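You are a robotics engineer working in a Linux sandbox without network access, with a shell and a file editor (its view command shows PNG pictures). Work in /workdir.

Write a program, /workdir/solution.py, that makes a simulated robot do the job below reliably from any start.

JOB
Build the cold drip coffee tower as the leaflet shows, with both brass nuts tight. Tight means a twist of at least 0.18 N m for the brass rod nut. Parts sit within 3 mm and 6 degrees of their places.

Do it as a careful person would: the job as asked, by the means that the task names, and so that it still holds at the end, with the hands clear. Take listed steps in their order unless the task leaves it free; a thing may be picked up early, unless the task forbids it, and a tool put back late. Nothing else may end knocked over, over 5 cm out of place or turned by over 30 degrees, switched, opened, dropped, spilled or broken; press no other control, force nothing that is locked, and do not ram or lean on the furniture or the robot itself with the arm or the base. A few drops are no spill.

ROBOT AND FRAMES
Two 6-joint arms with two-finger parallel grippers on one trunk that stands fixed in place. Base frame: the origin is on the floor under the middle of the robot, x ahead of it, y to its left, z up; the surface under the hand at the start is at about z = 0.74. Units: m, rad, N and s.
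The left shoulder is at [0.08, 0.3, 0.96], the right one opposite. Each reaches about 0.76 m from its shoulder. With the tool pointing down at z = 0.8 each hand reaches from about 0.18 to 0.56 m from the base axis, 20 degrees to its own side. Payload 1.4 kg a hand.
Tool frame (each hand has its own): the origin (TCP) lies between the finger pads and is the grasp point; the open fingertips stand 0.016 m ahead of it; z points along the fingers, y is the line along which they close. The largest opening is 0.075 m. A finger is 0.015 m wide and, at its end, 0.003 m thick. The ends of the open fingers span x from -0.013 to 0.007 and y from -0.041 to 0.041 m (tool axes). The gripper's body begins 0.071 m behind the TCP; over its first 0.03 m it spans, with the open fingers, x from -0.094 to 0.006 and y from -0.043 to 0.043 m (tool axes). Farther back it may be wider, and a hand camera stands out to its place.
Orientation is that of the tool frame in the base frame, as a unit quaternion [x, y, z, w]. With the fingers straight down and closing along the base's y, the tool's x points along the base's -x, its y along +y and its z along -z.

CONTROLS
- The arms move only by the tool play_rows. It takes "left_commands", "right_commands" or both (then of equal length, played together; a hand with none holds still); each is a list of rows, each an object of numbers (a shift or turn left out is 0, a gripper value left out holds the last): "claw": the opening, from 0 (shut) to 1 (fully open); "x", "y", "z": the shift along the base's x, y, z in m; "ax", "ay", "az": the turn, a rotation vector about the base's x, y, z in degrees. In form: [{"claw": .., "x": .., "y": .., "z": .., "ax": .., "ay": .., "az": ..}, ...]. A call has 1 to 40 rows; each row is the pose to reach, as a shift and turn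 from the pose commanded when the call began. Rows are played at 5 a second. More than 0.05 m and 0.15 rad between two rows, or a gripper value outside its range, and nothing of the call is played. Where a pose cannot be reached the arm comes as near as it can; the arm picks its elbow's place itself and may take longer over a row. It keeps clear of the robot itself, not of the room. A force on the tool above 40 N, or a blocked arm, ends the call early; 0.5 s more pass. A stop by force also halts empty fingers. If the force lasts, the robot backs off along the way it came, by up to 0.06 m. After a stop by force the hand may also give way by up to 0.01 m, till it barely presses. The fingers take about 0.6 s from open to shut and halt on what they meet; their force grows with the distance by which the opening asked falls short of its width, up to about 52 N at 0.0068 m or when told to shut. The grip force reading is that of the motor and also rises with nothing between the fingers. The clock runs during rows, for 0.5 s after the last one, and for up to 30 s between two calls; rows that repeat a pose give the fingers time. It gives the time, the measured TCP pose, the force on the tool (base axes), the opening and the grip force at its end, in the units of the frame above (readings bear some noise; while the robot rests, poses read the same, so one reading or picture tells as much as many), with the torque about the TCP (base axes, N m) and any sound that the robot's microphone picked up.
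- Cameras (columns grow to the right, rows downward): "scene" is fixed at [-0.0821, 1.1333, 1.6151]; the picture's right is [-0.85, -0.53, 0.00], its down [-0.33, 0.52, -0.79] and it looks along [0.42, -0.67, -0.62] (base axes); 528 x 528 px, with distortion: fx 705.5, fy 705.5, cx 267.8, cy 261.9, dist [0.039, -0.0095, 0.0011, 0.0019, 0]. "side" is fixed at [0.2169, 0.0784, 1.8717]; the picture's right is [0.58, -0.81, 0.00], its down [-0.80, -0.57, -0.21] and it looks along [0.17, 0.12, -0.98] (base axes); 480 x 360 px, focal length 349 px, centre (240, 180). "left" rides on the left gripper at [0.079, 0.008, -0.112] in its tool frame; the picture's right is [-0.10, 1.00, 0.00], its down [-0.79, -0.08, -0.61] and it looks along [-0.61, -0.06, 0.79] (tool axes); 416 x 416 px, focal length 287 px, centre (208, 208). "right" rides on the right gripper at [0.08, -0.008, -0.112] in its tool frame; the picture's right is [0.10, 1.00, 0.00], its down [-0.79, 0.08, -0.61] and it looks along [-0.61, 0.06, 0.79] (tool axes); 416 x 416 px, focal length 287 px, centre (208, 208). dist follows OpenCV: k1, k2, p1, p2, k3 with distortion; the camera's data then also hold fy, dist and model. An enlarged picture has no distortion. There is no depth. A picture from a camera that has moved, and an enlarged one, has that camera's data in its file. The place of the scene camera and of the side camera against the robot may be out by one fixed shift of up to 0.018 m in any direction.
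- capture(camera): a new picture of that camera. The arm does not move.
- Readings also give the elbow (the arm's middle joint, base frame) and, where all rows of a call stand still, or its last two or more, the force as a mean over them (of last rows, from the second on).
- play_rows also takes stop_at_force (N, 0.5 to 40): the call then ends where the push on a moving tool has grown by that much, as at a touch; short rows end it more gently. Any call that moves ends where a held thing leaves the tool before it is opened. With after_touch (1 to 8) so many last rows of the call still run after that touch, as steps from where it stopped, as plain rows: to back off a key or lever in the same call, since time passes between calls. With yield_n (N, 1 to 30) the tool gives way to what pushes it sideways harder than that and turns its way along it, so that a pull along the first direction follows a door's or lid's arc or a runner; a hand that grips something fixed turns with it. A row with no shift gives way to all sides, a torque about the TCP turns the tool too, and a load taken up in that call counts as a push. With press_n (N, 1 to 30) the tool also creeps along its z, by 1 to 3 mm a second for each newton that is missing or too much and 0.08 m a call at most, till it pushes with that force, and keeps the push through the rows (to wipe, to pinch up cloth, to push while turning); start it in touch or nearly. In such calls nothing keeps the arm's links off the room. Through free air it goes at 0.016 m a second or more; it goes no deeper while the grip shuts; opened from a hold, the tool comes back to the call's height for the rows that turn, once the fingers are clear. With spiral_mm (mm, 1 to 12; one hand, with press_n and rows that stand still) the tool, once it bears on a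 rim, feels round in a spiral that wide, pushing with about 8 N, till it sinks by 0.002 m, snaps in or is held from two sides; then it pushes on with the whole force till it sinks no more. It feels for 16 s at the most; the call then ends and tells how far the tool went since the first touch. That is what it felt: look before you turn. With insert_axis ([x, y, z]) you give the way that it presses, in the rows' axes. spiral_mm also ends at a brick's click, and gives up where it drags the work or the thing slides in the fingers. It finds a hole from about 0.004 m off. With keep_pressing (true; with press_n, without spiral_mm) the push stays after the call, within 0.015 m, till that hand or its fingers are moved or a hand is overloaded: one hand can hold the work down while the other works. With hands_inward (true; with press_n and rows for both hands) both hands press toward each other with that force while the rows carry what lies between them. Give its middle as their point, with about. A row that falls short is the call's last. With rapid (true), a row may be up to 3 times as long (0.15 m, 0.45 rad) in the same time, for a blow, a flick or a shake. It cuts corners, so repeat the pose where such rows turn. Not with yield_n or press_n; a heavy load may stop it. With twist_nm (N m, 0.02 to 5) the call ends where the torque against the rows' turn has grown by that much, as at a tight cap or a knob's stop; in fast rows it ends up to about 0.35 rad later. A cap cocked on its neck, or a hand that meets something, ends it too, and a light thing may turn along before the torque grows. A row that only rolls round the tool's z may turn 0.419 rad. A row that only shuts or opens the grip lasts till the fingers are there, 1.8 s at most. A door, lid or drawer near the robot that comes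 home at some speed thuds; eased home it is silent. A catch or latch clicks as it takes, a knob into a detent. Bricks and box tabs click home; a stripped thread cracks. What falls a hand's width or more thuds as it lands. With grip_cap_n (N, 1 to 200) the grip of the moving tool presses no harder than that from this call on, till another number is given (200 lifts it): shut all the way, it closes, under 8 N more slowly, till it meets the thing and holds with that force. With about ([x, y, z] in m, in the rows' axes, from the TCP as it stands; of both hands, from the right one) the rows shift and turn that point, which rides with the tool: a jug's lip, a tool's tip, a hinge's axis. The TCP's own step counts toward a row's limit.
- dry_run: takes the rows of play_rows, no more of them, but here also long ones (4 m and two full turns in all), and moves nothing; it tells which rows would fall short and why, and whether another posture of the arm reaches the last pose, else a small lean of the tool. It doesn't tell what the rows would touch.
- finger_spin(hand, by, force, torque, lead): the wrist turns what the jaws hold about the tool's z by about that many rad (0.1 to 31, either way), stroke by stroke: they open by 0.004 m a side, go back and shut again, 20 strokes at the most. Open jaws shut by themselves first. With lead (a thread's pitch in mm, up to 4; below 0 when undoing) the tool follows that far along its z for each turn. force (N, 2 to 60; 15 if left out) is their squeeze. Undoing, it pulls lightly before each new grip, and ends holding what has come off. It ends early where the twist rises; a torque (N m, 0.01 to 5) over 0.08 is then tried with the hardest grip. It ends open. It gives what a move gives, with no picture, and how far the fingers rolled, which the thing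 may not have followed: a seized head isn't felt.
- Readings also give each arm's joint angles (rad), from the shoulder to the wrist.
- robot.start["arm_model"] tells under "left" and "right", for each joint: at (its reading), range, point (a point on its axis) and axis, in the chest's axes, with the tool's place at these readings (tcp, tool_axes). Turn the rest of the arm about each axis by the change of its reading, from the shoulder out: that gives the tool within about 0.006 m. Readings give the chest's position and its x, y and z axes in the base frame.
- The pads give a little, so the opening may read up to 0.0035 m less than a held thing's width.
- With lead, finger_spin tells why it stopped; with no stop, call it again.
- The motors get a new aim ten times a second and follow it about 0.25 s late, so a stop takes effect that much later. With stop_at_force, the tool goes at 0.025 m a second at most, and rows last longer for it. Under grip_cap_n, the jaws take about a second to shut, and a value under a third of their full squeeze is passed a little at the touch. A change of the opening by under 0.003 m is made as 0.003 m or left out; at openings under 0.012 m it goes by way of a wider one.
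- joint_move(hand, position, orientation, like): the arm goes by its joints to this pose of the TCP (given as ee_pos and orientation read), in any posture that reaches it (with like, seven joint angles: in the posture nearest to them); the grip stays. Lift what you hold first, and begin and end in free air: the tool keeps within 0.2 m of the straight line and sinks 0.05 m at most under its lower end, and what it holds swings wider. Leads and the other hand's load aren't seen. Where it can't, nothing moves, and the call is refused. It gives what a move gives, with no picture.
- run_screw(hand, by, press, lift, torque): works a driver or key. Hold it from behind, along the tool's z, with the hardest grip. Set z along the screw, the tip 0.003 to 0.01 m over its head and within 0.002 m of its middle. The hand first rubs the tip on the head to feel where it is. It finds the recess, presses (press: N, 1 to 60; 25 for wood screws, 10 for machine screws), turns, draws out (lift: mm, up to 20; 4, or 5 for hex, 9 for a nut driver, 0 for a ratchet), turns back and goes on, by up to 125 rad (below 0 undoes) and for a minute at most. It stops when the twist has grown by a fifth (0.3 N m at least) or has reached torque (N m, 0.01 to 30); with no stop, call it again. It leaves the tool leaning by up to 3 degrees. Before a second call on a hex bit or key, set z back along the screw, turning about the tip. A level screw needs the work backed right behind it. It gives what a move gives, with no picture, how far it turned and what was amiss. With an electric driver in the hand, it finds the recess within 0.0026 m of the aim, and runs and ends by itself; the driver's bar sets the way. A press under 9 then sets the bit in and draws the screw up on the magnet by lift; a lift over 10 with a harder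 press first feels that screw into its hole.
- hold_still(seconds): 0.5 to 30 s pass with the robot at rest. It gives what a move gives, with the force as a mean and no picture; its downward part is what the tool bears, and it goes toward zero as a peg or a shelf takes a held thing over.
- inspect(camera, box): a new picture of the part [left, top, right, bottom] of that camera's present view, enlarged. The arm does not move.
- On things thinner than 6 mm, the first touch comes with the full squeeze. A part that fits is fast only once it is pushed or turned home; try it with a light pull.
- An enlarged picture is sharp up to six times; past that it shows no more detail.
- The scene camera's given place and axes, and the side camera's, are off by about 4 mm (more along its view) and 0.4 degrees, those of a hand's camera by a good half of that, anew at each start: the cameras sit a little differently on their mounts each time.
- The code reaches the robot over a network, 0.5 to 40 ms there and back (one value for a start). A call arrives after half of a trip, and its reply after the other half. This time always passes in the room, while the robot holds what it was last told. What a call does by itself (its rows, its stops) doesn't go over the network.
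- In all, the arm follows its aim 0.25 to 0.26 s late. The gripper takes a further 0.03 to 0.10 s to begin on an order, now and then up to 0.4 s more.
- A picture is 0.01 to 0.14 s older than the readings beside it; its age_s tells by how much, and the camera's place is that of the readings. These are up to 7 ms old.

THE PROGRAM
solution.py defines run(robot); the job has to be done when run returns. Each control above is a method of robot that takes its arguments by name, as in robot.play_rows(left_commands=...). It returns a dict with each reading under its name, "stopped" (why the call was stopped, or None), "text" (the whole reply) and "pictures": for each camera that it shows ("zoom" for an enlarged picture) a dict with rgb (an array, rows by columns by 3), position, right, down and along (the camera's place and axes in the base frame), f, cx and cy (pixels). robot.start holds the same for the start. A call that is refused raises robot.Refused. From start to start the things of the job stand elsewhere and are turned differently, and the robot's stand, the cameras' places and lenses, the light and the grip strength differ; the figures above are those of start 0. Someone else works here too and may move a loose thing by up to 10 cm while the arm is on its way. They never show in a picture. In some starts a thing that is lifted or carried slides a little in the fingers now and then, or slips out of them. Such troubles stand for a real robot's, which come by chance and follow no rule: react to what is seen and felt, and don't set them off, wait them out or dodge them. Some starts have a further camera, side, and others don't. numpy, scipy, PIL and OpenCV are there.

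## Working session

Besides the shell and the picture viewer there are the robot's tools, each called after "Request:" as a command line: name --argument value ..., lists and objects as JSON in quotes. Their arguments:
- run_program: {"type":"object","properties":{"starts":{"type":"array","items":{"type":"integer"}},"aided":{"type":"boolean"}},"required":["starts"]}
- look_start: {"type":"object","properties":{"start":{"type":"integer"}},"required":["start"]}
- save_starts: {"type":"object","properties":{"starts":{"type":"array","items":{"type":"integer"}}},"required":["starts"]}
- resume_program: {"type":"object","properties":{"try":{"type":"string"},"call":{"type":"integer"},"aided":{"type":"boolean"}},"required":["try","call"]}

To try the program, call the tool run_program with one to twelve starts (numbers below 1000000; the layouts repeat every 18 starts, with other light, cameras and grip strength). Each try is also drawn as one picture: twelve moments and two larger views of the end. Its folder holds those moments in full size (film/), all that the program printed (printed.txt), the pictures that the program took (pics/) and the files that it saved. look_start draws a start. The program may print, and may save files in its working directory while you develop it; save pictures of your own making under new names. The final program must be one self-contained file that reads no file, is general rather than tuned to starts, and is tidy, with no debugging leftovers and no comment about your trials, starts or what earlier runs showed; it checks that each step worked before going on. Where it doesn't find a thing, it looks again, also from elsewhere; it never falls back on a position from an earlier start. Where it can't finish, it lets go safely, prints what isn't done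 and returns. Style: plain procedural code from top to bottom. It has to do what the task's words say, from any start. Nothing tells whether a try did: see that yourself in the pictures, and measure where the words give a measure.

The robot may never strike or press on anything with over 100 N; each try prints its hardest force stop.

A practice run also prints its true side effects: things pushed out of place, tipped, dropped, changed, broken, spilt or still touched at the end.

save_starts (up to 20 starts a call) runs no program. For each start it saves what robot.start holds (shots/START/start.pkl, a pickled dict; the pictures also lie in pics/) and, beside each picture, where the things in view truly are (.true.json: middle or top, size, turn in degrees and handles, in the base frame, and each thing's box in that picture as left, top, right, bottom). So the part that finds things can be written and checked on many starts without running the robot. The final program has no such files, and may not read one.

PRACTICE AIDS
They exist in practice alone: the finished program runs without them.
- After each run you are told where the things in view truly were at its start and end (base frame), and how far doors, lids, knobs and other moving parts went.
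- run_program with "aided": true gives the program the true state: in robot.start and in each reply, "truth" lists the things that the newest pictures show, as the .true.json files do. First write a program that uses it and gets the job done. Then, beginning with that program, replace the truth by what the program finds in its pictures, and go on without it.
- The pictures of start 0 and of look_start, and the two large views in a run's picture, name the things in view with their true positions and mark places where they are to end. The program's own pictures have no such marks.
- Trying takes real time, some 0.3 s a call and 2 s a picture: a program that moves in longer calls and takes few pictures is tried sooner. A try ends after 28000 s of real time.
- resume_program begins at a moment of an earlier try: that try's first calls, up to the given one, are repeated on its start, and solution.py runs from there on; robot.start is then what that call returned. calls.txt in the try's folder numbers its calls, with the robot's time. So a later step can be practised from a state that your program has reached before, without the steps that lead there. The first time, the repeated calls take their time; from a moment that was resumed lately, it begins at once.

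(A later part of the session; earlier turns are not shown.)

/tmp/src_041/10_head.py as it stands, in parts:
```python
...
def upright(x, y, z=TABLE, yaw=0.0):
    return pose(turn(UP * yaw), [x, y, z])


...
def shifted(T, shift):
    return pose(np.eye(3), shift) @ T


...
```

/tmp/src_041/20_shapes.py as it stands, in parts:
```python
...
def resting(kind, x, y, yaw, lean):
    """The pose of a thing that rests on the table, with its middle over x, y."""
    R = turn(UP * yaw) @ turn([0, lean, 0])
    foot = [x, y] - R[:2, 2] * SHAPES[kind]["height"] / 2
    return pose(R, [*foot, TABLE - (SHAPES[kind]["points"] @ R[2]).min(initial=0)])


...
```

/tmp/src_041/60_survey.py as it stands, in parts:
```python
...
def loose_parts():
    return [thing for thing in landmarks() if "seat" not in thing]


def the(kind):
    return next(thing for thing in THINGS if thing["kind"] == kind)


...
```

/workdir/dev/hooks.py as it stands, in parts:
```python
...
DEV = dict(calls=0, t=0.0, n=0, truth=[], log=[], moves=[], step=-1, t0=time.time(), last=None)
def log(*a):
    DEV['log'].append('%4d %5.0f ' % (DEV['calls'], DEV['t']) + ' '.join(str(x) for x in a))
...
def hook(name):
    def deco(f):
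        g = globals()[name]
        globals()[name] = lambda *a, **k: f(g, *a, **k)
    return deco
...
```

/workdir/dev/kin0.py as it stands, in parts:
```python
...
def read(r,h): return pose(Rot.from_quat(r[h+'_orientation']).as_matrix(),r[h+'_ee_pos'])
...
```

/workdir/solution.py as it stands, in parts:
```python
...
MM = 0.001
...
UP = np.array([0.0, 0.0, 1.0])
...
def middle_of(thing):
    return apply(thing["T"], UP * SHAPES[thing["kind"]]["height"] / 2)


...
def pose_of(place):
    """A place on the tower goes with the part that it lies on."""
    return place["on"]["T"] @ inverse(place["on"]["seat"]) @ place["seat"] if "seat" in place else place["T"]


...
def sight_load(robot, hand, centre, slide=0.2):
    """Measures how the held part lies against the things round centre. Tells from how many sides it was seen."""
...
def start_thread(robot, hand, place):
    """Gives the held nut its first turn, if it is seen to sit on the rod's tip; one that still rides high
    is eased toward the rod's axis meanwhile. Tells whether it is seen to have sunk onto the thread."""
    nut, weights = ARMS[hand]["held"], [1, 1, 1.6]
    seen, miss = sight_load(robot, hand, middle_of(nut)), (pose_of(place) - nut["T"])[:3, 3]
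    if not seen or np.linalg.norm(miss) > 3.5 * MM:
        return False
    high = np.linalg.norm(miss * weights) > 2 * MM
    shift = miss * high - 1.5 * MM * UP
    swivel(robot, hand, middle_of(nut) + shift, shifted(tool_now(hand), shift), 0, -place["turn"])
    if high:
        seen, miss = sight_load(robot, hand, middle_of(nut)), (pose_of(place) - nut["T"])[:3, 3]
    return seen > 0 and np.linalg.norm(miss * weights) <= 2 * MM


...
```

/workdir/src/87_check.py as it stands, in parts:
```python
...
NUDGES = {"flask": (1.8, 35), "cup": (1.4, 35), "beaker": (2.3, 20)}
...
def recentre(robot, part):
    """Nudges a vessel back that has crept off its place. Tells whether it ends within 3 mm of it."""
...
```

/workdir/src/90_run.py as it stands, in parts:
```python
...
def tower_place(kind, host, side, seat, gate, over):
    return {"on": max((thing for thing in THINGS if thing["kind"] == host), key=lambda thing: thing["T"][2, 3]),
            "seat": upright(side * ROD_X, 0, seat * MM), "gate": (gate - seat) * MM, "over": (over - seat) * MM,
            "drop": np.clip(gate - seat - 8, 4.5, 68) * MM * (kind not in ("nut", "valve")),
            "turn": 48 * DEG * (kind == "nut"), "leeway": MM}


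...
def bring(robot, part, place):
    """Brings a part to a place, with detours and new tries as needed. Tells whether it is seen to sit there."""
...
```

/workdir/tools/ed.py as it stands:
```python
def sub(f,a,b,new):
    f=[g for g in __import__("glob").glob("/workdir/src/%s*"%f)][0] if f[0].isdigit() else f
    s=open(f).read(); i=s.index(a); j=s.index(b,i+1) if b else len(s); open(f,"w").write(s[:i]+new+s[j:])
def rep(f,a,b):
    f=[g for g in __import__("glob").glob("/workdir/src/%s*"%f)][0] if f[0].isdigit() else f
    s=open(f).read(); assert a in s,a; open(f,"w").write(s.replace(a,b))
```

```bash
cd /workdir; for f in runs/03[2459]_*/log.txt; do grep -E "refit nut|start_thread|withdraw|seated" $f | awk -v f=$(basename $(dirname $f)) '/start_thread/{print f, p2; print "    ", p1; print "    ", $3,$4; n=2; next} n>0{ $1="";$2=""; print "       >", substr($0,1,42); n--} {p2=p1; p1=$1" "$2" "substr($0,index($0,"refit"),34)}' ; done | tr -s ' ' | tr '\n' '|' | sed 's/|03/\n03/g; s/refit nut//g' | cut -c1-200; grep -l "nudge" runs/*/log.txt; ls dev; grep -h "nudge\|recentre" runs/*/log.txt | head -20; cat tools/build.sh; tail -n 45 dev/hooks.py
```

```text
032_start126 569 991  2 [ 70. -0. 204.8] le| 574 996  2 [ 70.9 -0.2 197.6] le| start_thread True| >  2 [ 71.1 -0.2 197.5] lean [-1.| > seated True
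032_start126 786 1402  2 [-70.4 0.4 205.2] le| 791 1406  2 [-70.1 -0.5 197.7] le| start_thread True| >  2 [-69.9 0.1 197.6] lean [-0.2| > seated True
032_start128 610 1004  2 [ 69.1 -0.2 207.7] le| 617 1011  2 [ 70.4 0.1 197.6] le| start_thread True| >  2 [ 70.3 0.2 197.6] lean [1.2 | > seated True
032_start128 835 1441  2 [-69.8 -0.8 206.4] le| 840 1445  2 [-69.9 -0.4 197.8] le| start_thread True| >  2 [-69.9 -0.4 197.5] lean [1.1| > seated True
032_start129 750 1228  2 [ 70.1 0.3 204.4] le| 755 1232  2 [ 70.8 -0.1 197.9] le| start_thread True| >  2 [ 71. -0.4 197.4] lean [-0. | > seated True
032_start129 993 1694  2 [-70.2 -0.4 207.3] le| 998 1699  2 [-70. -0.7 197.7] le| start_thread True| >  2 [-69.8 -0.1 197.6] lean [-1.| > seated True
032_start131 643 1074  2 [ 69.2 -0. 204.3] le| 648 1078  2 [ 69.9 -0.4 197.6] le| start_thread True| >  2 [ 70.3 -0.1 197.7] lean [0.8| > seated True
032_start131 866 1491  2 [-69.7 -1.2 208.3] le| 872 1496  2 [-70.2 -1.1 197.5] le| start_thread True| >  2 [-70.3 -0.8 197.6] lean [ 0.| > seated True
032_start132 611 1036  2 [ 70.1 0.4 205.8] le| 617 1042  2 [ 70.9 -0.5 197.9] le| start_thread True| >  2 [ 70.6 -0.4 197.7] lean [-1.| > seated True
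032_start132 912 1576  2 [-70.5 -0.6 206.9] le| 917 1581  2 [-70.2 -0.7 197.8] le| start_thread True| >  2 [-70. -0.6 197.7] lean [-0.9| > seated True
032_start133 830 1312  2 [ 70.1 -1. 209.4] le| 834 1315  2 [ 70.7 -0.4 198.4] le| start_thread True| >  2 [ 71.2 -0.2 197.6] lean [-0.| > seated True
032_start133 1065 1745  2 [-69.6 -0.8 207.5] le| 1069 1748  2 [-70. 0.1 197.6] le| start_thread True| >  2 [-69.9 -0.1 197.2] lean [0.1| > seated True
032_start135 839 1362  2 [ 70. 0.3 206.4] le| 843 1366  2 [ 70.4 -0. 197.7] le| start_thread True| >  2 [ 70.2 -0.1 197.5] lean [0.9| > seated True
032_start135 1059 1798  2 [-69.4 -0.5 209.2] le| 1063 1802  2 [-70.1 -0.4 197.5] le| start_thread True| >  2 [-70.1 -0.3 197.3] lean [ 0.| > seated True
032_start136 613 1016  2 [ 69.7 -0.4 206.3] le| 618 1020  2 [ 70.6 -0.8 197.4] le| start_thread True| >  2 [ 70.3 -0.6 197.5] lean [-0.| > seated True
032_start136 839 1438  2 [-70. -0.3 211.3] le| 846 1445  2 [-70.5 -0.2 197.6] le| start_thread True| >  2 [-70.5 -0.3 197.4] lean [ 0.| > seated True
034_start137 592 1000  2 [ 69.8 -0.6 206.1] le| 597 1004  2 [ 70. -0.3 197.8] le| start_thread True| >  2 [ 70. -0.3 197.6] lean [0.8 | > seated True
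034_start137 816 1441  2 [-69.8 -0.6 206.7] le| 822 1446  2 [-70.5 -0.6 197.6] le| start_thread True| >  2 [-70.3 -0.6 197.5] lean [0.8| > seated True
034_start138 617 1024  2 [ 70.4 -0.6 204.5] le| 622 1028  2 [ 69.7 -0. 197.8] le| start_thread True| >  2 [ 69.7 0.1 197.6] lean [-0.1| > seated True
034_start138 871 1515  2 [-69.3 -0.6 204.7] le| 877 1521  2 [-70.6 0. 197.7] le| start_thread True| >  2 [-70.5 0.2 197.4] lean [-0.2| > seated True
034_start139 796 1295  2 [ 70. -0.8 208.3] le| 801 1300  2 [ 69.6 -0.3 197.6] le| start_thread True| >  2 [ 69.9 -0.1 197.7] lean [ 0.| > seated True
034_start139 1010 1720  2 [-70.1 -0.5 206.9] le| 1015 1725  2 [-70.7 -0.7 197.6] le| start_thread True| >  2 [-70.4 -0.8 197.5] lean [-0.| > seated True
034_start140 644 1057  2 [ 70.1 -0.2 208. ] le| 650 1062  2 [ 70.1 -0.4 198.1] le| start_thread True| >  2 [ 70.4 -0.7 197.7] lean [-0.| > seated True
034_start140 863 1495  2 [-70.5 -0.9 207.2] le| 868 1500  2 [-70.3 -0.4 197.8] le| start_thread True| >  2 [-70. -0.5 197.4] lean [-0.5| > seated True
034_start145 674 1104  2 [ 70.1 -0.2 204.6] le| 679 1108  2 [ 70.3 -0.3 197.9] le| start_thread True| >  2 [ 70.4 -0.6 197.7] lean [-0.| > seated True
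034_start145 903 1539  2 [-69.7 0.1 206. ] le| 907 1543  2 [-70.6 -0.6 197.7] le| start_thread True| >  2 [-70.1 -0.2 197.6] lean [-0.| > seated True
034_start148 627 1039  2 [ 69.3 -0.4 206.6] le| 633 1044  2 [ 71.1 -0.2 197.5] le| start_thread True| >  2 [ 71.2 -0.1 197.5] lean [-0.| > seated True
034_start148 867 1483  2 [-70.7 -0.5 207.3] le| 870 1487  2 [-69.8 -0.2 197.6] le| start_thread True| >  2 [-70. -0.4 197.2] lean [0.6 | > seated True
034_start152 625 1042  2 [ 69.7 0.3 204.9] le| 630 1047  2 [ 69.6 -0.7 197.7] le| start_thread True| >  2 [ 69.7 0.1 197.7] lean [ 1. | > seated True
034_start152 847 1462  2 [-69.6 0. 207.1] le| 855 1470  2 [-70.7 -0.9 197.5] le| start_thread True| >  2 [-70.8 -0.9 197.4] lean [0.6| > seated True
034_start231 763 1160  2 [ 70.4 -0.3 206.3] le| 768 1164  2 [ 71.1 -0.8 197.9] le| start_thread True| >  2 [ 71.7 -1.1 197.2] lean [-0.| > seated True
034_start231 1129 1786  2 [-69.8 0.7 199.9] le| 1133 1791  1 [-62.3 -0.1 200.1] le| start_thread False| >  2 [-72.9 1.6 214.6] lean [-1.2| >  2 [-70.8 -0.4 206.7] lean [ 1.
034_start231 1158 1823  2 [-69.3 1.7 200. ] le| 1162 1828  1 [-70.6 -0.9 197.3] le| start_thread True| >  2 [-69.9 -0.8 197.7] lean [-1.| > seated True
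035_start142 776 1239  2 [ 69.5 -0.3 211.2] le| 782 1245  2 [ 71. 0.1 197.8] le| start_thread True| >  2 [ 71.2 -0.8 197.4] lean [0.3| > seated True
035_start142 983 1655  2 [-70.8 -0.6 208.4] le| 988 1660  2 [-70.2 -0.2 198. ] le| start_thread True| >  2 [-70. -0.4 197.6] lean [-0.1| > seated True
035_start143 648 1057  2 [ 70. -0.8 207.1] le| 655 1064  2 [ 70.7 0.2 198.7] le| start_thread True| >  2 [ 70.8 0.2 197.9] lean [-0.4| > seated True
035_start143 843 1459  2 [-69.8 -0.2 206.6] le| 847 1462  2 [-71. 0. 198.4] le| start_thread True| >  2 [-70.3 0.2 197.7] lean [-0. | > seated True
035_start144 631 1021  2 [ 70.5 -0.5 208.8] le| 638 1028  2 [ 70.6 -1.3 197.6] le| start_thread True| >  2 [ 70.2 -0.8 197.8] lean [1.4| > seated True
035_start144 855 1443  2 [-70.2 -0.6 206.2] le| 860 1447  2 [-70.5 -0.8 197.6] le| start_thread True| >  2 [-70.4 -0.8 197.6] lean [0.7| > seated True
035_start147 653 1039  2 [ 69.8 -0.1 207.8] le| 657 1043  2 [ 71.2 -0.2 197.9] le| start_thread True| >  2 [ 71.1 0.1 197.7] lean [0.2 | > seated True
035_start147 885 1494  2 [-68.9 -0.2 206.7] le| 891 1500  2 [-69.5 -0.6 197.7] le| start_thread True| >  2 [-69.8 -0.4 197.7] lean [-1.| > seated True
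035_start149 824 1284  2 [ 69.8 -0.3 207.4] le| 829 1289  2 [ 70.9 -0.4 197.4] le| start_thread True| >  2 [ 70.9 -0.2 197.5] lean [-0.| > seated True
035_start149 1054 1714  2 [-70.4 0.5 208.7] le| 1061 1721  2 [-69.6 -1.1 197.7] le| start_thread True| >  2 [-69.6 -0.4 197.5] lean [-0.| > seated True
035_start153 649 1035  2 [ 69.7 -0.6 207.6] le| 655 1040  2 [ 70.6 -0.1 197.6] le| start_thread True| >  2 [ 70.4 0.2 197.6] lean [ 1.7| > seated True
035_start153 868 1467  2 [-70.1 0.5 209.5] le| 875 1473  2 [-70.4 0.3 197.6] le| start_thread True| >  2 [-70.4 0.2 197.4] lean [ 0.6| > seated True
035_start155 599 987  2 [ 70.4 0.4 208.5] le| 604 991  2 [ 70.5 0. 197.6] le| start_thread True| >  2 [ 70.3 0.2 197.7] lean [0.5 | > seated True
035_start155 817 1416  1 [-69.9 -0. 208.4] le| 823 1422  1 [-70.6 -1.1 197.5] le| start_thread True| >  2 [-70.5 -0.8 197.4] lean [ 0.| > seated True
035_start249 848 1288  2 [ 69.3 -0.1 210.1] le| 853 1292  2 [ 70.5 -0.1 197.7] le| start_thread True| >  2 [ 70.3 -0.2 197.6] lean [0.6| > seated True
035_start249 1192 1901  2 [-69.9 0. 211.7] le| 1200 1908  2 [-70.6 -1.5 197.4] le| start_thread True| >  2 [-70.2 -1. 197.6] lean [0.7 | > seated True
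039_start300 623 1015  2 [ 70. -0.4 207.3] le| 628 1019  2 [ 69.6 -0.5 197.9] le| start_thread True| >  2 [ 70. -0.5 197.6] lean [-1. | > seated True
039_start300 855 1465  2 [-70.2 0.1 210.5] le| 862 1473  2 [-70.7 -0.7 197.5] le| start_thread True| >  2 [-70.5 -0.1 197.5] lean [-0.| > seated True
039_start301 647 1010  2 [ 69.2 -1.7 199.6] le| 651 1014  2 [ 70.5 -0.2 196.9] le| start_thread True| >  2 [ 70.5 -0.5 197.5] lean [-0.| > seated True
039_start301 860 1433  2 [-69.4 -0.4 207.5] le| 864 1437  1 [-70. -0.3 197.6] le| start_thread True| >  2 [-70.2 -0.4 197.3] lean [0.3| > seated True
039_start302 659 1050  2 [ 70.6 0. 205.9] le| 664 1055  2 [ 69.9 -0.6 197.7] le| start_thread True| >  2 [ 69.7 -0.9 197.4] lean [1.1| > seated True
039_start302 860 1459  2 [-69.4 -0.2 205.2] le| 864 1462  2 [-70.3 -1.1 197.4] le| start_thread True| >  2 [-70.5 -0.6 197.5] lean [-1.| > seated True
039_start303 793 1204  2 [ 69.6 0. 207. ] le| 798 1209  2 [ 69. 0.2 199.1] le| start_thread True| >  0 [ 70.3 0.5 197.5] lean [0. 0| >  0 [ 70.2 -0.1 197.5] lean [0. 
039_start303 867 1305  2 [ 70.5 -0.1 199.8] le| 870 1309  2 [ 71.7 -5.2 200.1] le| start_thread False| >  2 [ 72.7 3. 212.5] lean [-0.7 | >  2 [ 69.9 0.4 209.8] lean [0.2 
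039_start303 894 1338  2 [ 70.7 1.6 199.9] le| 897 1342  2 [ 74.1 -6.7 200. ] le| start_thread False| >  2 [ 71.7 2.9 212.8] lean [ 0.6| >  1 [ 71. -0.2 209.5] lean [-1.6
039_start303 923 1373  2 [ 70.6 -1.4 200. ] le| 926 1378  1 [ 72.6 -5.8 200.2] le| start_thread False| >  2 [ 70.1 2.6 215.4] lean [ 0.5| >  2 [ 67.2 0.2 207.3] lean [0.1 
039_start303 962 1420  2 [ 68.7 -1.5 199.9] le| 966 1425  2 [ 74.1 -7.8 200.3] le| start_thread False| >  1 [387.7 142.3 23.9] lean [ 1.| >  2 [392.3 130.3 20.5] lean [0.4
039_start303 1133 1700  2 [ 70.3 -0.1 208.2] le| 1140 1707  2 [ 70.4 -0.5 197.6] le| start_thread True| >  2 [ 70.6 -0.3 197.6] lean [0.3| > seated True
039_start303 1436 2236  2 [-69.6 -0.5 203.3] le| 1443 2243  2 [-70.4 -0.7 197.3] le| start_thread True| >  2 [-70.4 -0.5 197.3] lean [ 0.| > seated True
039_start304 626 998  2 [ 69.7 -0.5 206.2] le| 631 1001  2 [ 71.1 -0.1 197.6] le| start_thread True| >  2 [ 70.8 -0.1 197.6] lean [-0.| > seated True
039_start304 904 1507  2 [-70. -0.8 204.1] le| 912 1514  2 [-70.5 -0.1 197.8] le| start_thread True| >  2 [-69.8 -0.1 197.7] lean [-1.| > seated True
039_start305 612 979  2 [ 69.6 -0.4 208.8] le| 617 983  2 [ 69.8 -0.2 197.8] le| start_thread True| >  2 [ 69.9 -0. 197.6] lean [ 1.4| > seated True
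039_start305 828 1399  2 [-69.8 0.1 205.8] le| 832 1403  2 [-70.8 -0.3 197.5] le| start_thread True| >  2 [-70.5 -0.3 197.5] lean [ 0.| > seated True
039_start306 641 1023  2 [ 69.7 -0.4 209.5] le| 647 1029  2 [ 70. 0.3 198.2] le| start_thread True| >  2 [ 70.5 -0.1 197.6] lean [-0.| > seated True
039_start306 874 1454  2 [-70.5 -0.1 208.4] le| 880 1460  2 [-70.3 0.1 197.6] le| start_thread True| >  2 [-70. 0.2 197.5] lean [0.1 0| > seated True
039_start307 653 1070  2 [ 70.2 -0.1 206. ] le| 658 1074  2 [ 70.5 -0.5 198. ] le| start_thread True| >  2 [ 70.4 -0.7 197.7] lean [-0.| > seated True
039_start307 850 1476  2 [-69.7 -0.3 206.7] le| 856 1482  2 [-70. -0.4 198. ] le| start_thread True| >  2 [-69.6 -0.4 197.6] lean [-0.| > seated True|
hooks.py
kin0.py
layouts.pkl
x_capture.py
x_centre.py
x_drop.py
x_drop2.py
x_elbow.py
x_far.py
x_nudge.py
x_nut.py
x_topple.py
x_twist.py
x_valve.py
x_weak.py
#!/bin/bash
# build.sh final | build.sh dev [stop step] [state.pkl] [extra hook file]
cd /workdir; cat src/*.py > solution.py
if [ "$1" != final ]; then
  cat dev/hooks.py >> solution.py
  echo "STOP = ${2:-99}" >> solution.py
  python3 -c "import sys,base64;f='$3';print('import base64\nRESUME =', 'base64.b64decode(%r)'%base64.b64encode(open(f,'rb').read()) if f not in ('','-') else None)" >> solution.py
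  [ -n "$4" ] && cat $4 >> solution.py
fi
python3 -c "import solution" && wc -l solution.py
for _name in ('tighten', 'start_thread', 'set_down', 'bring_observer', 'pick', 'put', 'seated', 'search_for', 'find_again', 'travel', 'line_up', 'look_at', 'plan_placing', 'find_tower', 'draw_nearer', 'notice_moves', 'withdraw'):
    @hook(_name)
    def _(g, *a, _name=_name, **k):
        r = g(*a, **k)
        if _name == 'line_up':
            if r is None: log(_name, False)
        elif _name == 'plan_placing':
            if r[0] is None or r[1]: log(_name, r[0] is not None, r[1])
        elif _name == 'notice_moves':
            if r: log('MOVED')
        elif not r or _name not in ('travel', 'line_up', 'look_at', 'withdraw'): log(_name, bool(r))
        return r
@hook('take_stock')
def _(g, views):
    log('stock before', missing_kinds(), *['%s %.2f' % (t['kind'][:4], support(views, t, surroundings(), 1.2)[0]) for t in THINGS], 'real %.0f' % (time.time() - DEV['t0']))
    g(views); log('stock after', missing_kinds()); DEV['views'] = views
def checkpoint():
    pickle.dump((ARMS, THINGS, TABLE_TINT, FIXED_CAMERAS, HAND_LENSES, DEV['step'], DEV['calls']), open('state%02d.pkl' % (DEV['step'] + 1), 'wb'))
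    open('log.txt', 'w').write('\n'.join(DEV['log']) + '\n')
@hook('survey')
def _(g, robot):
    if RESUME:
        a, t, c, f, h, DEV['skip'], DEV['calls'] = pickle.loads(RESUME)
        ARMS.update(a); THINGS[:] = t; TABLE_TINT.update(c); FIXED_CAMERAS.update(f); HAND_LENSES.update(h); return True
    r = g(robot); dump('survey', DEV.pop('views'))
    for hand in HANDS: log('cal', hand, ARMS[hand]['calibration'] * SPREAD * 1e3)
    log('base', *[(t['T'][:2, 3] / MM, round(yaw_of(t['T']) / DEG, 1)) for t in THINGS if t['kind'] in ('base', 'leaflet')], list(FIXED_CAMERAS))
    checkpoint(); return r
@hook('clear_the_site')
def _(g, robot):
    if DEV.get('skip', -1) < 0: g(robot)
@hook('do_step')
def _(g, robot, *a):
    DEV['step'] += 1
    if DEV['step'] <= DEV.get('skip', -1): return True
    if DEV['step'] >= STOP: raise SystemExit
    DEV['limit'] = DEV['calls'] + 900 * (time.time() - DEV['t0'] < 8000)
    log('==== STEP', DEV['step'], a, 'real %.0f' % (time.time() - DEV['t0'])); r = g(robot, *a); checkpoint(); return r
@hook('run')
def _(g, robot):
    try: g(Spy(robot))
    except SystemExit: pass
    except Exception: log(traceback.format_exc()); print(traceback.format_exc()[-150:])
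    import resource; log('end real %.0f cpu %.0f mem %.0f' % (time.time() - DEV['t0'], time.process_time(), resource.getrusage(0).ru_maxrss / 1e3)); print('step', DEV['step'], DEV['log'][-1])
    open('log.txt', 'w').write('\n'.join(DEV['log']) + '\n'); pickle.dump(DEV['moves'], open('moves.pkl', 'wb'))
```

```bash
cd /workdir; python3 - <<'E'
exec(open('tools/ed.py').read())
rep('85','''    high = np.linalg.norm(miss * weights) > 2 * MM
    shift = miss * high - 1.5 * MM * UP
''','''    rides_high = np.linalg.norm(miss * weights) > 2 * MM
    shift = miss * rides_high - 1.5 * MM * UP
''')
rep('85','''    if high:
        seen, miss = sight_load(robot, hand, middle_of(nut)), (pose_of(place) - nut["T"])[:3, 3]
    return seen > 0 and np.linalg.norm(miss * weights) <= 2 * MM
''','''    if sight_load(robot, hand, middle_of(nut)):
        miss = (pose_of(place) - nut["T"])[:3, 3]
    return np.linalg.norm(miss * weights) < 2.4 * MM
''')
E
tools/build.sh final; cp solution.py /tmp/solution_043.py; cat dev/x_nudge.py; echo ------; cat dev/x_drop2.py | head -40; echo -----; sed -n 1,40p dev/hooks.py; grep -h -i "nudge\|recentre\|off_c" runs/03[67]*/printed.txt runs/03[67]*/log.txt | head; tail -n 3 runs/037_start153/log.txt | cut -c1-200
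```

```text
2466 solution.py
BIAS = [np.zeros(3)]
@hook('off_centre')
def _(g, robot, part): return g(robot, part) + BIAS[0]
@hook('recentre')
def _(g, robot, part):
    kind = part['kind']; DEV['limit'] = DEV['calls'] + 500
    if kind == 'beaker':
        plan = plan_nudge(part, turn(UP * np.random.uniform(80, 120) * DEG * np.random.choice([-1, 1]))[:, 0] * 3 * MM)
        if plan:
            BIAS[0] = plan[1] * 3.3 * MM; nudge(robot, part, *plan); BIAS[0] = np.zeros(3)
    else: NUDGES[kind] = (1.0, NUDGES[kind][1])
    return g(robot, part)
------
DROPS = np.random.default_rng()
@hook('pick')
def _(g, robot, hand, part, grasp):
    r = g(robot, hand, part, grasp); DEV['armed'] = r and DEV.get('drop'); return r
@hook('play')
def _(g, robot, hand, aims, opening=None, **k):
    if DEV.get('armed') and ARMS[hand]['held'] and len(aims) > 12:
        DEV['armed'] = DEV['drop'] = False; n = int(DROPS.integers(2, 7)); part = ARMS[hand]['held']
        g(robot, hand, aims[:n]); g(robot, hand, aims[n:n + 4], wide_opening(part['kind'])); log('DROP', part['kind'], part['T'][:3, 3] / MM); g(robot, hand, [ARMS[hand]['aim']] * 2, 0.0)
        return False
    return g(robot, hand, aims, opening, **k)
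@hook('recover')
def _(g, robot, part):
    lost = part.get('lost'); r = g(robot, part)
    if lost:
        name = dict(long='long', short='short', mat='cork', lid='lid', flask='water').get(part['kind'], part['kind'])
        for t in sorted([t for t in DEV['truth'] if name in t['name']], key=lambda t: np.linalg.norm(t['centre'] - middle_of(part)))[:1]: log('RECOVER', part['kind'], r, middle_of(part) / MM, round(lean_of(part['T']) / DEG), 'true', t['centre'], t['tilt'])
    return r
@hook('do_step')
def _(g, robot, kind, *a):
    DEV['drop'] = kind == 'flask' or (DEV['step'] == 11 and DROPS.random() < .6); return g(robot, kind, *a)
-----


# ================================================================ DEV HOOKS
import pickle, time, os, traceback, copy
np.set_printoptions(precision=1, suppress=True, linewidth=200)
DEV = dict(calls=0, t=0.0, n=0, truth=[], log=[], moves=[], step=-1, t0=time.time(), last=None)
def log(*a):
    DEV['log'].append('%4d %5.0f ' % (DEV['calls'], DEV['t']) + ' '.join(str(x) for x in a))
class Spy:
    def __init__(s, r): s.r = r; s.start = r.start; s.Refused = r.Refused
    def __getattr__(s, name):
        def call(**kw):
            if DEV['calls'] > DEV.get('limit', 1e9): log('ABORT'); raise SystemExit
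            rep = getattr(s.r, name)(**kw); DEV['calls'] += 1; DEV['t'] = rep.get('t', DEV['t']); DEV['truth'] = rep.get('truth') or DEV['truth']
            if 'left_ee_pos' in rep: DEV['last'] = rep
            if rep.get('stopped'): log('STOPPED', rep['stopped'])
            for k in rep:
                if 'sound' in k or 'hear' in k: log('SOUND', rep[k])
            for line in rep.get('text', '').splitlines():
                if any(w in line.lower() for w in ('sound', 'hear', 'thud', 'crack', 'short', 'click')) and 'spindle' not in line: log('TEXT', line[:200])
            return rep
        return call
def hook(name):
    def deco(f):
        g = globals()[name]
        globals()[name] = lambda *a, **k: f(g, *a, **k)
    return deco
def overlay(views, tag, size=520):
    ims = []
    for view in views:
        k = size / view['rgb'].shape[0]
        I = cv2.resize(np.clip(view['rgb'], 0, 255).astype(np.uint8), None, fx=k, fy=k)
        for t in THINGS:
            if in_sight(view, t):
                for p in project(view, outline(view, t, surroundings())[0]):
                    if abs(p).max() < 5000: cv2.circle(I, tuple((((p + .5) * k - .5) * 16).round().astype(int)), 8, (255, 0, 255), -1, cv2.LINE_AA, 4)
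        c = cv2.resize(view['clear'], I.shape[1::-1], interpolation=0); I[cv2.morphologyEx(c, cv2.MORPH_GRADIENT, np.ones((2, 2))) > 0] = (255, 255, 0)
        ims.append(I)
    if ims: cv2.imwrite('o%04d_%s.jpg' % (DEV['calls'], tag), np.hstack(ims)[:, :, ::-1])
def rel(T):
1262  2080  TRUTH blue drip valve [0.454, -0.039, 0.97] [0.918, 1.022] 0 141.0
1262  2080 seated True
1262  2080 end real 325 cpu 23 mem 158
```

```bash
cd /workdir; cat > dev/x_lying.py <<'E'
def truth_of(name): return [(t['centre'], t['tilt']) for t in DEV['truth'] if name in t['name']]
@hook('take_view')
def _(g, *a, **k):
    if time.time() - DEV['t0'] > 1680: log('TIMEUP'); raise SystemExit
    return g(*a, **k)
@hook('play')
def _(g, *a, **k):
    if time.time() - DEV['t0'] > 1680: log('TIMEUP'); raise SystemExit
    return g(*a, **k)
@hook('way_up')
def _(g, views, part):
    T = g(views, part); log('WAYUP', part['T'][:3, 2], '->', T[:3, 2], truth_of('nut'))
    if DEV.get('spoil') and abs(T[2, 2]) < .5:
        DEV['spoil'] = False; m = middle_of(dict(part, T=T)); T = upright(*m, np.pi) @ shifted(T, -m); log('WAYUP spoiled')
    return T
@hook('tighten')
def _(g, robot, nut): return True
@hook('off_centre')
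def _(g, robot, part):
    r = g(robot, part); log('OFF', r / MM, truth_of('cork'), truth_of('cup'), truth_of('sieve'), truth_of('spreader')); return r
@hook('do_step')
def _(g, robot, *a):
    y = the('base')['T'][1, 3]
    if y > 0.03:
        for side in (1, -1):
            nut = min((t for t in loose_parts() if t['kind'] == 'nut'), key=lambda t: abs(t['T'][0, 3] - .42))
            DEV['spoil'] = side == 1
            nut['T'] = resting('nut', *middle_of(nut)[:2], 0, np.pi); place = tower_place('nut', 'base', side, 197.5, 200, 200)
            r = bring(robot, nut, place); log('BRING', r, truth_of('nut'))
            if not r: break
            nut['seat'], nut['T'] = place['seat'], pose_of(place)
        raise SystemExit
    if a[0] == 'flask':
        NUDGES['cup'] = (0.6, 35); DEV['limit'] = 1e9; log('RECENTRE', recentre(robot, the('cup'))); raise SystemExit
    return g(robot, *a)
E
tools/build.sh dev 99 - dev/x_lying.py
```

```text
2673 solution.py
```

Request:
run_program --starts '[321,318,326,329,332]' --aided true

```text
start 321: the program ran to its end; ended at 1289 s after 866 calls; force stops 0; side effects: none; picture: runs/043_start321/film.png
truly, at the start (base frame, m): cork mat middle [0.77, 0.404, 0.744], turned -161.0 degrees; red banded beaker middle [0.677, -0.45, 0.772], turned -125.0 degrees; long wooden spindle middle [0.709, 0.175, 0.784], turned 0.0 degrees; short wooden spindle middle [0.535, 0.412, 0.771], turned 174.0 degrees; wooden yoke middle [0.593, 0.262, 0.745], turned 94.0 degrees; long wooden spindle middle [0.535, -0.334, 0.784], turned 172.0 degrees; short wooden spindle middle [0.46, -0.352, 0.771], turned 43.0 degrees; wooden yoke middle [0.643, -0.205, 0.745], turned 75.0 degrees; green banded grounds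 cup middle [0.485, -0.043, 0.768], turned -122.0 degrees; blue banded water flask middle [0.476, 0.093, 0.783], turned -175.0 degrees; steel stem sieve middle [0.472, -0.163, 0.761], turned -13.0 degrees; white drip spreader middle [0.473, -0.249, 0.747], turned 142.0 degrees; blue drip valve middle [0.567, -0.453, 0.792], turned 54.0 degrees; wooden flask lid middle [0.455, 0.281, 0.747], turned -123.0 degrees; brass rod nut middle [0.715, 0.119, 0.748], turned 5.0 degrees; brass rod nut middle [0.469, 0.167, 0.748], turned 84.0 degrees
truly, at the end (base frame, m): cork mat middle [0.605, 0.009, 0.764], turned -178.0 degrees; red banded beaker middle [0.605, 0.009, 0.801], turned -112.0 degrees; long wooden spindle middle [0.606, 0.079, 0.804], turned -9.0 degrees; short wooden spindle middle [0.606, 0.08, 0.889], turned 134.0 degrees; wooden yoke middle [0.605, 0.01, 0.925], turned 90.0 degrees; long wooden spindle middle [0.605, -0.06, 0.804], turned -168.0 degrees; short wooden spindle middle [0.605, -0.06, 0.889], turned 78.0 degrees; wooden yoke middle [0.605, 0.009, 0.853], turned 90.0 degrees; green banded grounds cup middle [0.605, 0.01, 0.87], turned -83.0 degrees; blue banded water flask middle [0.476, 0.093, 0.783], turned -175.0 degrees; steel stem sieve middle [0.605, 0.011, 0.867], turned 9.0 degrees; white drip spreader middle [0.605, 0.01, 0.899], turned 162.0 degrees; blue drip valve middle [0.567, -0.453, 0.792], turned 54.0 degrees; wooden flask lid middle [0.455, 0.281, 0.747], turned -123.0 degrees; brass rod nut middle [0.605, -0.06, 0.945], turned -44.0 degrees; brass rod nut middle [0.605, 0.08, 0.945], turned 70.0 degrees
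step 12  866  1289 end real 1215 cpu 198 mem 329

start 318: the program ran to its end; ended at 1094 s after 742 calls; force stops 0; side effects: none; picture: runs/043_start318/film.png
truly, at the start (base frame, m): cork mat middle [0.58, -0.062, 0.744], turned -151.0 degrees; red banded beaker middle [0.541, -0.534, 0.772], turned 66.0 degrees; long wooden spindle middle [0.332, 0.265, 0.784], turned -89.0 degrees; short wooden spindle middle [0.358, 0.168, 0.771], turned -119.0 degrees; wooden yoke middle [0.516, 0.179, 0.745], turned 103.0 degrees; long wooden spindle middle [0.575, -0.163, 0.784], turned 37.0 degrees; short wooden spindle middle [0.298, -0.285, 0.771], turned -162.0 degrees; wooden yoke middle [0.423, -0.245, 0.745], turned -103.0 degrees; green banded grounds cup middle [0.442, 0.33, 0.768], turned -71.0 degrees; blue banded water flask middle [0.7, 0.225, 0.783], turned 103.0 degrees; steel stem sieve middle [0.256, -0.175, 0.761], turned -64.0 degrees; white drip spreader middle [0.548, -0.259, 0.747], turned 69.0 degrees; blue drip valve middle [0.578, -0.362, 0.792], turned 73.0 degrees; wooden flask lid middle [0.566, 0.368, 0.747], turned 20.0 degrees; brass rod nut middle [0.308, -0.06, 0.748], turned 9.0 degrees; brass rod nut middle [0.303, 0.113, 0.748], turned 117.0 degrees
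truly, at the end (base frame, m): cork mat middle [0.454, -0.04, 0.764], turned 175.0 degrees; red banded beaker middle [0.455, -0.04, 0.801], turned 90.0 degrees; long wooden spindle middle [0.454, 0.029, 0.804], turned -115.0 degrees; short wooden spindle middle [0.455, 0.029, 0.889], turned -141.0 degrees; wooden yoke middle [0.455, -0.04, 0.853], turned 90.0 degrees; long wooden spindle middle [0.454, -0.11, 0.804], turned 46.0 degrees; short wooden spindle middle [0.455, -0.11, 0.889], turned -146.0 degrees; wooden yoke middle [0.454, -0.04, 0.925], turned -90.0 degrees; green banded grounds cup middle [0.454, -0.041, 0.87], turned -138.0 degrees; blue banded water flask middle [0.7, 0.225, 0.783], turned 103.0 degrees; steel stem sieve middle [0.454, -0.04, 0.867], turned -20.0 degrees; white drip spreader middle [0.454, -0.04, 0.899], turned 87.0 degrees; blue drip valve middle [0.578, -0.362, 0.792], turned 73.0 degrees; wooden flask lid middle [0.566, 0.368, 0.747], turned 20.0 degrees; brass rod nut middle [0.455, -0.11, 0.945], turned -31.0 degrees; brass rod nut middle [0.455, 0.03, 0.945], turned 72.0 degrees
step 12  742  1094 end real 1168 cpu 238 mem 338

start 326: the program ran to its end; ended at 742 s after 419 calls; force stops 0; side effects: none; picture: runs/043_start326/film.png
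truly, at the start (base frame, m): cork mat middle [0.32, 0.029, 0.744], turned 141.0 degrees; red banded beaker middle [0.32, 0.21, 0.772], turned 98.0 degrees; long wooden spindle middle [0.297, 0.455, 0.784], turned -95.0 degrees; short wooden spindle middle [0.495, 0.295, 0.771], turned -33.0 degrees; wooden yoke middle [0.47, 0.52, 0.745], turned 80.0 degrees; long wooden spindle middle [0.61, -0.096, 0.784], turned -26.0 degrees; short wooden spindle middle [0.612, -0.001, 0.771], turned -150.0 degrees; wooden yoke middle [0.435, -0.147, 0.745], turned -51.0 degrees; green banded grounds cup middle [0.419, 0.377, 0.768], turned -87.0 degrees; blue banded water flask middle [0.659, 0.56, 0.783], turned 123.0 degrees; steel stem sieve middle [0.373, 0.109, 0.761], turned 12.0 degrees; white drip spreader middle [0.718, -0.174, 0.747], turned 78.0 degrees; blue drip valve middle [0.613, -0.309, 0.792], turned 167.0 degrees; wooden flask lid middle [0.347, 0.55, 0.747], turned -160.0 degrees; brass rod nut middle [0.65, 0.206, 0.748], turned 54.0 degrees; brass rod nut middle [0.515, 0.348, 0.748], turned -58.0 degrees
truly, at the end (base frame, m): cork mat middle [0.32, 0.029, 0.744], turned 141.0 degrees; red banded beaker middle [0.32, 0.21, 0.772], turned 98.0 degrees; long wooden spindle middle [0.297, 0.455, 0.784], turned -95.0 degrees; short wooden spindle middle [0.495, 0.295, 0.771], turned -33.0 degrees; wooden yoke middle [0.47, 0.52, 0.745], turned 80.0 degrees; long wooden spindle middle [0.61, -0.096, 0.784], turned -26.0 degrees; short wooden spindle middle [0.612, -0.001, 0.771], turned -150.0 degrees; wooden yoke middle [0.435, -0.147, 0.745], turned -51.0 degrees; green banded grounds cup middle [0.419, 0.377, 0.768], turned -87.0 degrees; blue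 banded water flask middle [0.659, 0.56, 0.783], turned 123.0 degrees; steel stem sieve middle [0.373, 0.109, 0.761], turned 12.0 degrees; white drip spreader middle [0.718, -0.174, 0.747], turned 78.0 degrees; blue drip valve middle [0.613, -0.309, 0.792], turned 167.0 degrees; wooden flask lid middle [0.347, 0.55, 0.747], turned -160.0 degrees; brass rod nut middle [0.505, 0.04, 0.945], turned -9.0 degrees; brass rod nut middle [0.505, 0.18, 0.945], turned -21.0 degrees
step -1  419   742 end real 624 cpu 150 mem 330

start 329: the program ran to its end; ended at 787 s after 451 calls; force stops 0; side effects: none; picture: runs/043_start329/film.png
truly, at the start (base frame, m): cork mat middle [0.524, 0.28, 0.744], turned -141.0 degrees; red banded beaker middle [0.275, 0.206, 0.772], turned 77.0 degrees; long wooden spindle middle [0.493, 0.598, 0.784], turned 0.0 degrees; short wooden spindle middle [0.367, 0.37, 0.771], turned -127.0 degrees; wooden yoke middle [0.389, 0.495, 0.745], turned -100.0 degrees; long wooden spindle middle [0.524, 0.054, 0.784], turned -37.0 degrees; short wooden spindle middle [0.601, -0.166, 0.771], turned 19.0 degrees; wooden yoke middle [0.354, -0.016, 0.745], turned 134.0 degrees; green banded grounds cup middle [0.491, 0.481, 0.768], turned -126.0 degrees; blue banded water flask middle [0.446, 0.678, 0.783], turned 20.0 degrees; steel stem sieve middle [0.22, 0.123, 0.761], turned -119.0 degrees; white drip spreader middle [0.494, -0.096, 0.747], turned 10.0 degrees; blue drip valve middle [0.589, -0.066, 0.792], turned -9.0 degrees; wooden flask lid middle [0.299, 0.65, 0.747], turned -133.0 degrees; brass rod nut middle [0.216, 0.521, 0.748], turned 107.0 degrees; brass rod nut middle [0.507, 0.139, 0.748], turned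 -95.0 degrees
truly, at the end (base frame, m): cork mat middle [0.457, 0.006, 0.744], turned -171.0 degrees; red banded beaker middle [0.293, 0.529, 0.772], turned -166.0 degrees; long wooden spindle middle [0.493, 0.598, 0.784], turned 0.0 degrees; short wooden spindle middle [0.386, 0.63, 0.771], turned -99.0 degrees; wooden yoke middle [0.389, 0.495, 0.745], turned -100.0 degrees; long wooden spindle middle [0.524, 0.054, 0.784], turned -37.0 degrees; short wooden spindle middle [0.601, -0.166, 0.771], turned 19.0 degrees; wooden yoke middle [0.404, -0.204, 0.745], turned 167.0 degrees; green banded grounds cup middle [0.491, 0.481, 0.768], turned -126.0 degrees; blue banded water flask middle [0.446, 0.678, 0.783], turned 20.0 degrees; steel stem sieve middle [0.22, 0.123, 0.761], turned -119.0 degrees; white drip spreader middle [0.494, -0.096, 0.747], turned 10.0 degrees; blue drip valve middle [0.589, -0.066, 0.792], turned -9.0 degrees; wooden flask lid middle [0.299, 0.65, 0.747], turned -133.0 degrees; brass rod nut middle [0.216, 0.521, 0.748], turned 107.0 degrees; brass rod nut middle [0.195, -0.093, 0.748], turned 26.0 degrees
step -1  451   787 end real 693 cpu 183 mem 334

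start 332: the program ran to its end; ended at 737 s after 414 calls; force stops 0; side effects: none; picture: runs/043_start332/film.png
truly, at the start (base frame, m): cork mat middle [0.588, 0.457, 0.744], turned -147.0 degrees; red banded beaker middle [0.461, -0.422, 0.772], turned 109.0 degrees; long wooden spindle middle [0.353, 0.452, 0.784], turned 69.0 degrees; short wooden spindle middle [0.584, 0.344, 0.771], turned -7.0 degrees; wooden yoke middle [0.451, 0.311, 0.745], turned -92.0 degrees; long wooden spindle middle [0.593, -0.133, 0.784], turned -130.0 degrees; short wooden spindle middle [0.286, -0.23, 0.771], turned 58.0 degrees; wooden yoke middle [0.469, -0.179, 0.745], turned -84.0 degrees; green banded grounds cup middle [0.58, 0.554, 0.768], turned -152.0 degrees; blue banded water flask middle [0.56, 0.237, 0.783], turned 28.0 degrees; steel stem sieve middle [0.589, -0.067, 0.761], turned 83.0 degrees; white drip spreader middle [0.287, -0.343, 0.747], turned 68.0 degrees; blue drip valve middle [0.667, -0.38, 0.792], turned 163.0 degrees; wooden flask lid middle [0.283, 0.299, 0.747], turned -130.0 degrees; brass rod nut middle [0.297, 0.079, 0.748], turned 166.0 degrees; brass rod nut middle [0.296, 0.187, 0.748], turned 111.0 degrees
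truly, at the end (base frame, m): cork mat middle [0.588, 0.457, 0.744], turned -147.0 degrees; red banded beaker middle [0.461, -0.422, 0.772], turned 109.0 degrees; long wooden spindle middle [0.353, 0.452, 0.784], turned 69.0 degrees; short wooden spindle middle [0.584, 0.344, 0.771], turned -7.0 degrees; wooden yoke middle [0.451, 0.311, 0.745], turned -92.0 degrees; long wooden spindle middle [0.593, -0.133, 0.784], turned -130.0 degrees; short wooden spindle middle [0.286, -0.23, 0.771], turned 58.0 degrees; wooden yoke middle [0.469, -0.179, 0.745], turned -84.0 degrees; green banded grounds cup middle [0.58, 0.554, 0.768], turned -152.0 degrees; blue banded water flask middle [0.56, 0.237, 0.783], turned 28.0 degrees; steel stem sieve middle [0.589, -0.067, 0.761], turned 83.0 degrees; white drip spreader middle [0.287, -0.343, 0.747], turned 68.0 degrees; blue drip valve middle [0.667, -0.38, 0.792], turned 163.0 degrees; wooden flask lid middle [0.283, 0.299, 0.747], turned -130.0 degrees; brass rod nut middle [0.455, 0.13, 0.945], turned 165.0 degrees; brass rod nut middle [0.454, -0.01, 0.945], turned -112.0 degrees
step -1  414   737 end real 627 cpu 153 mem 333
```

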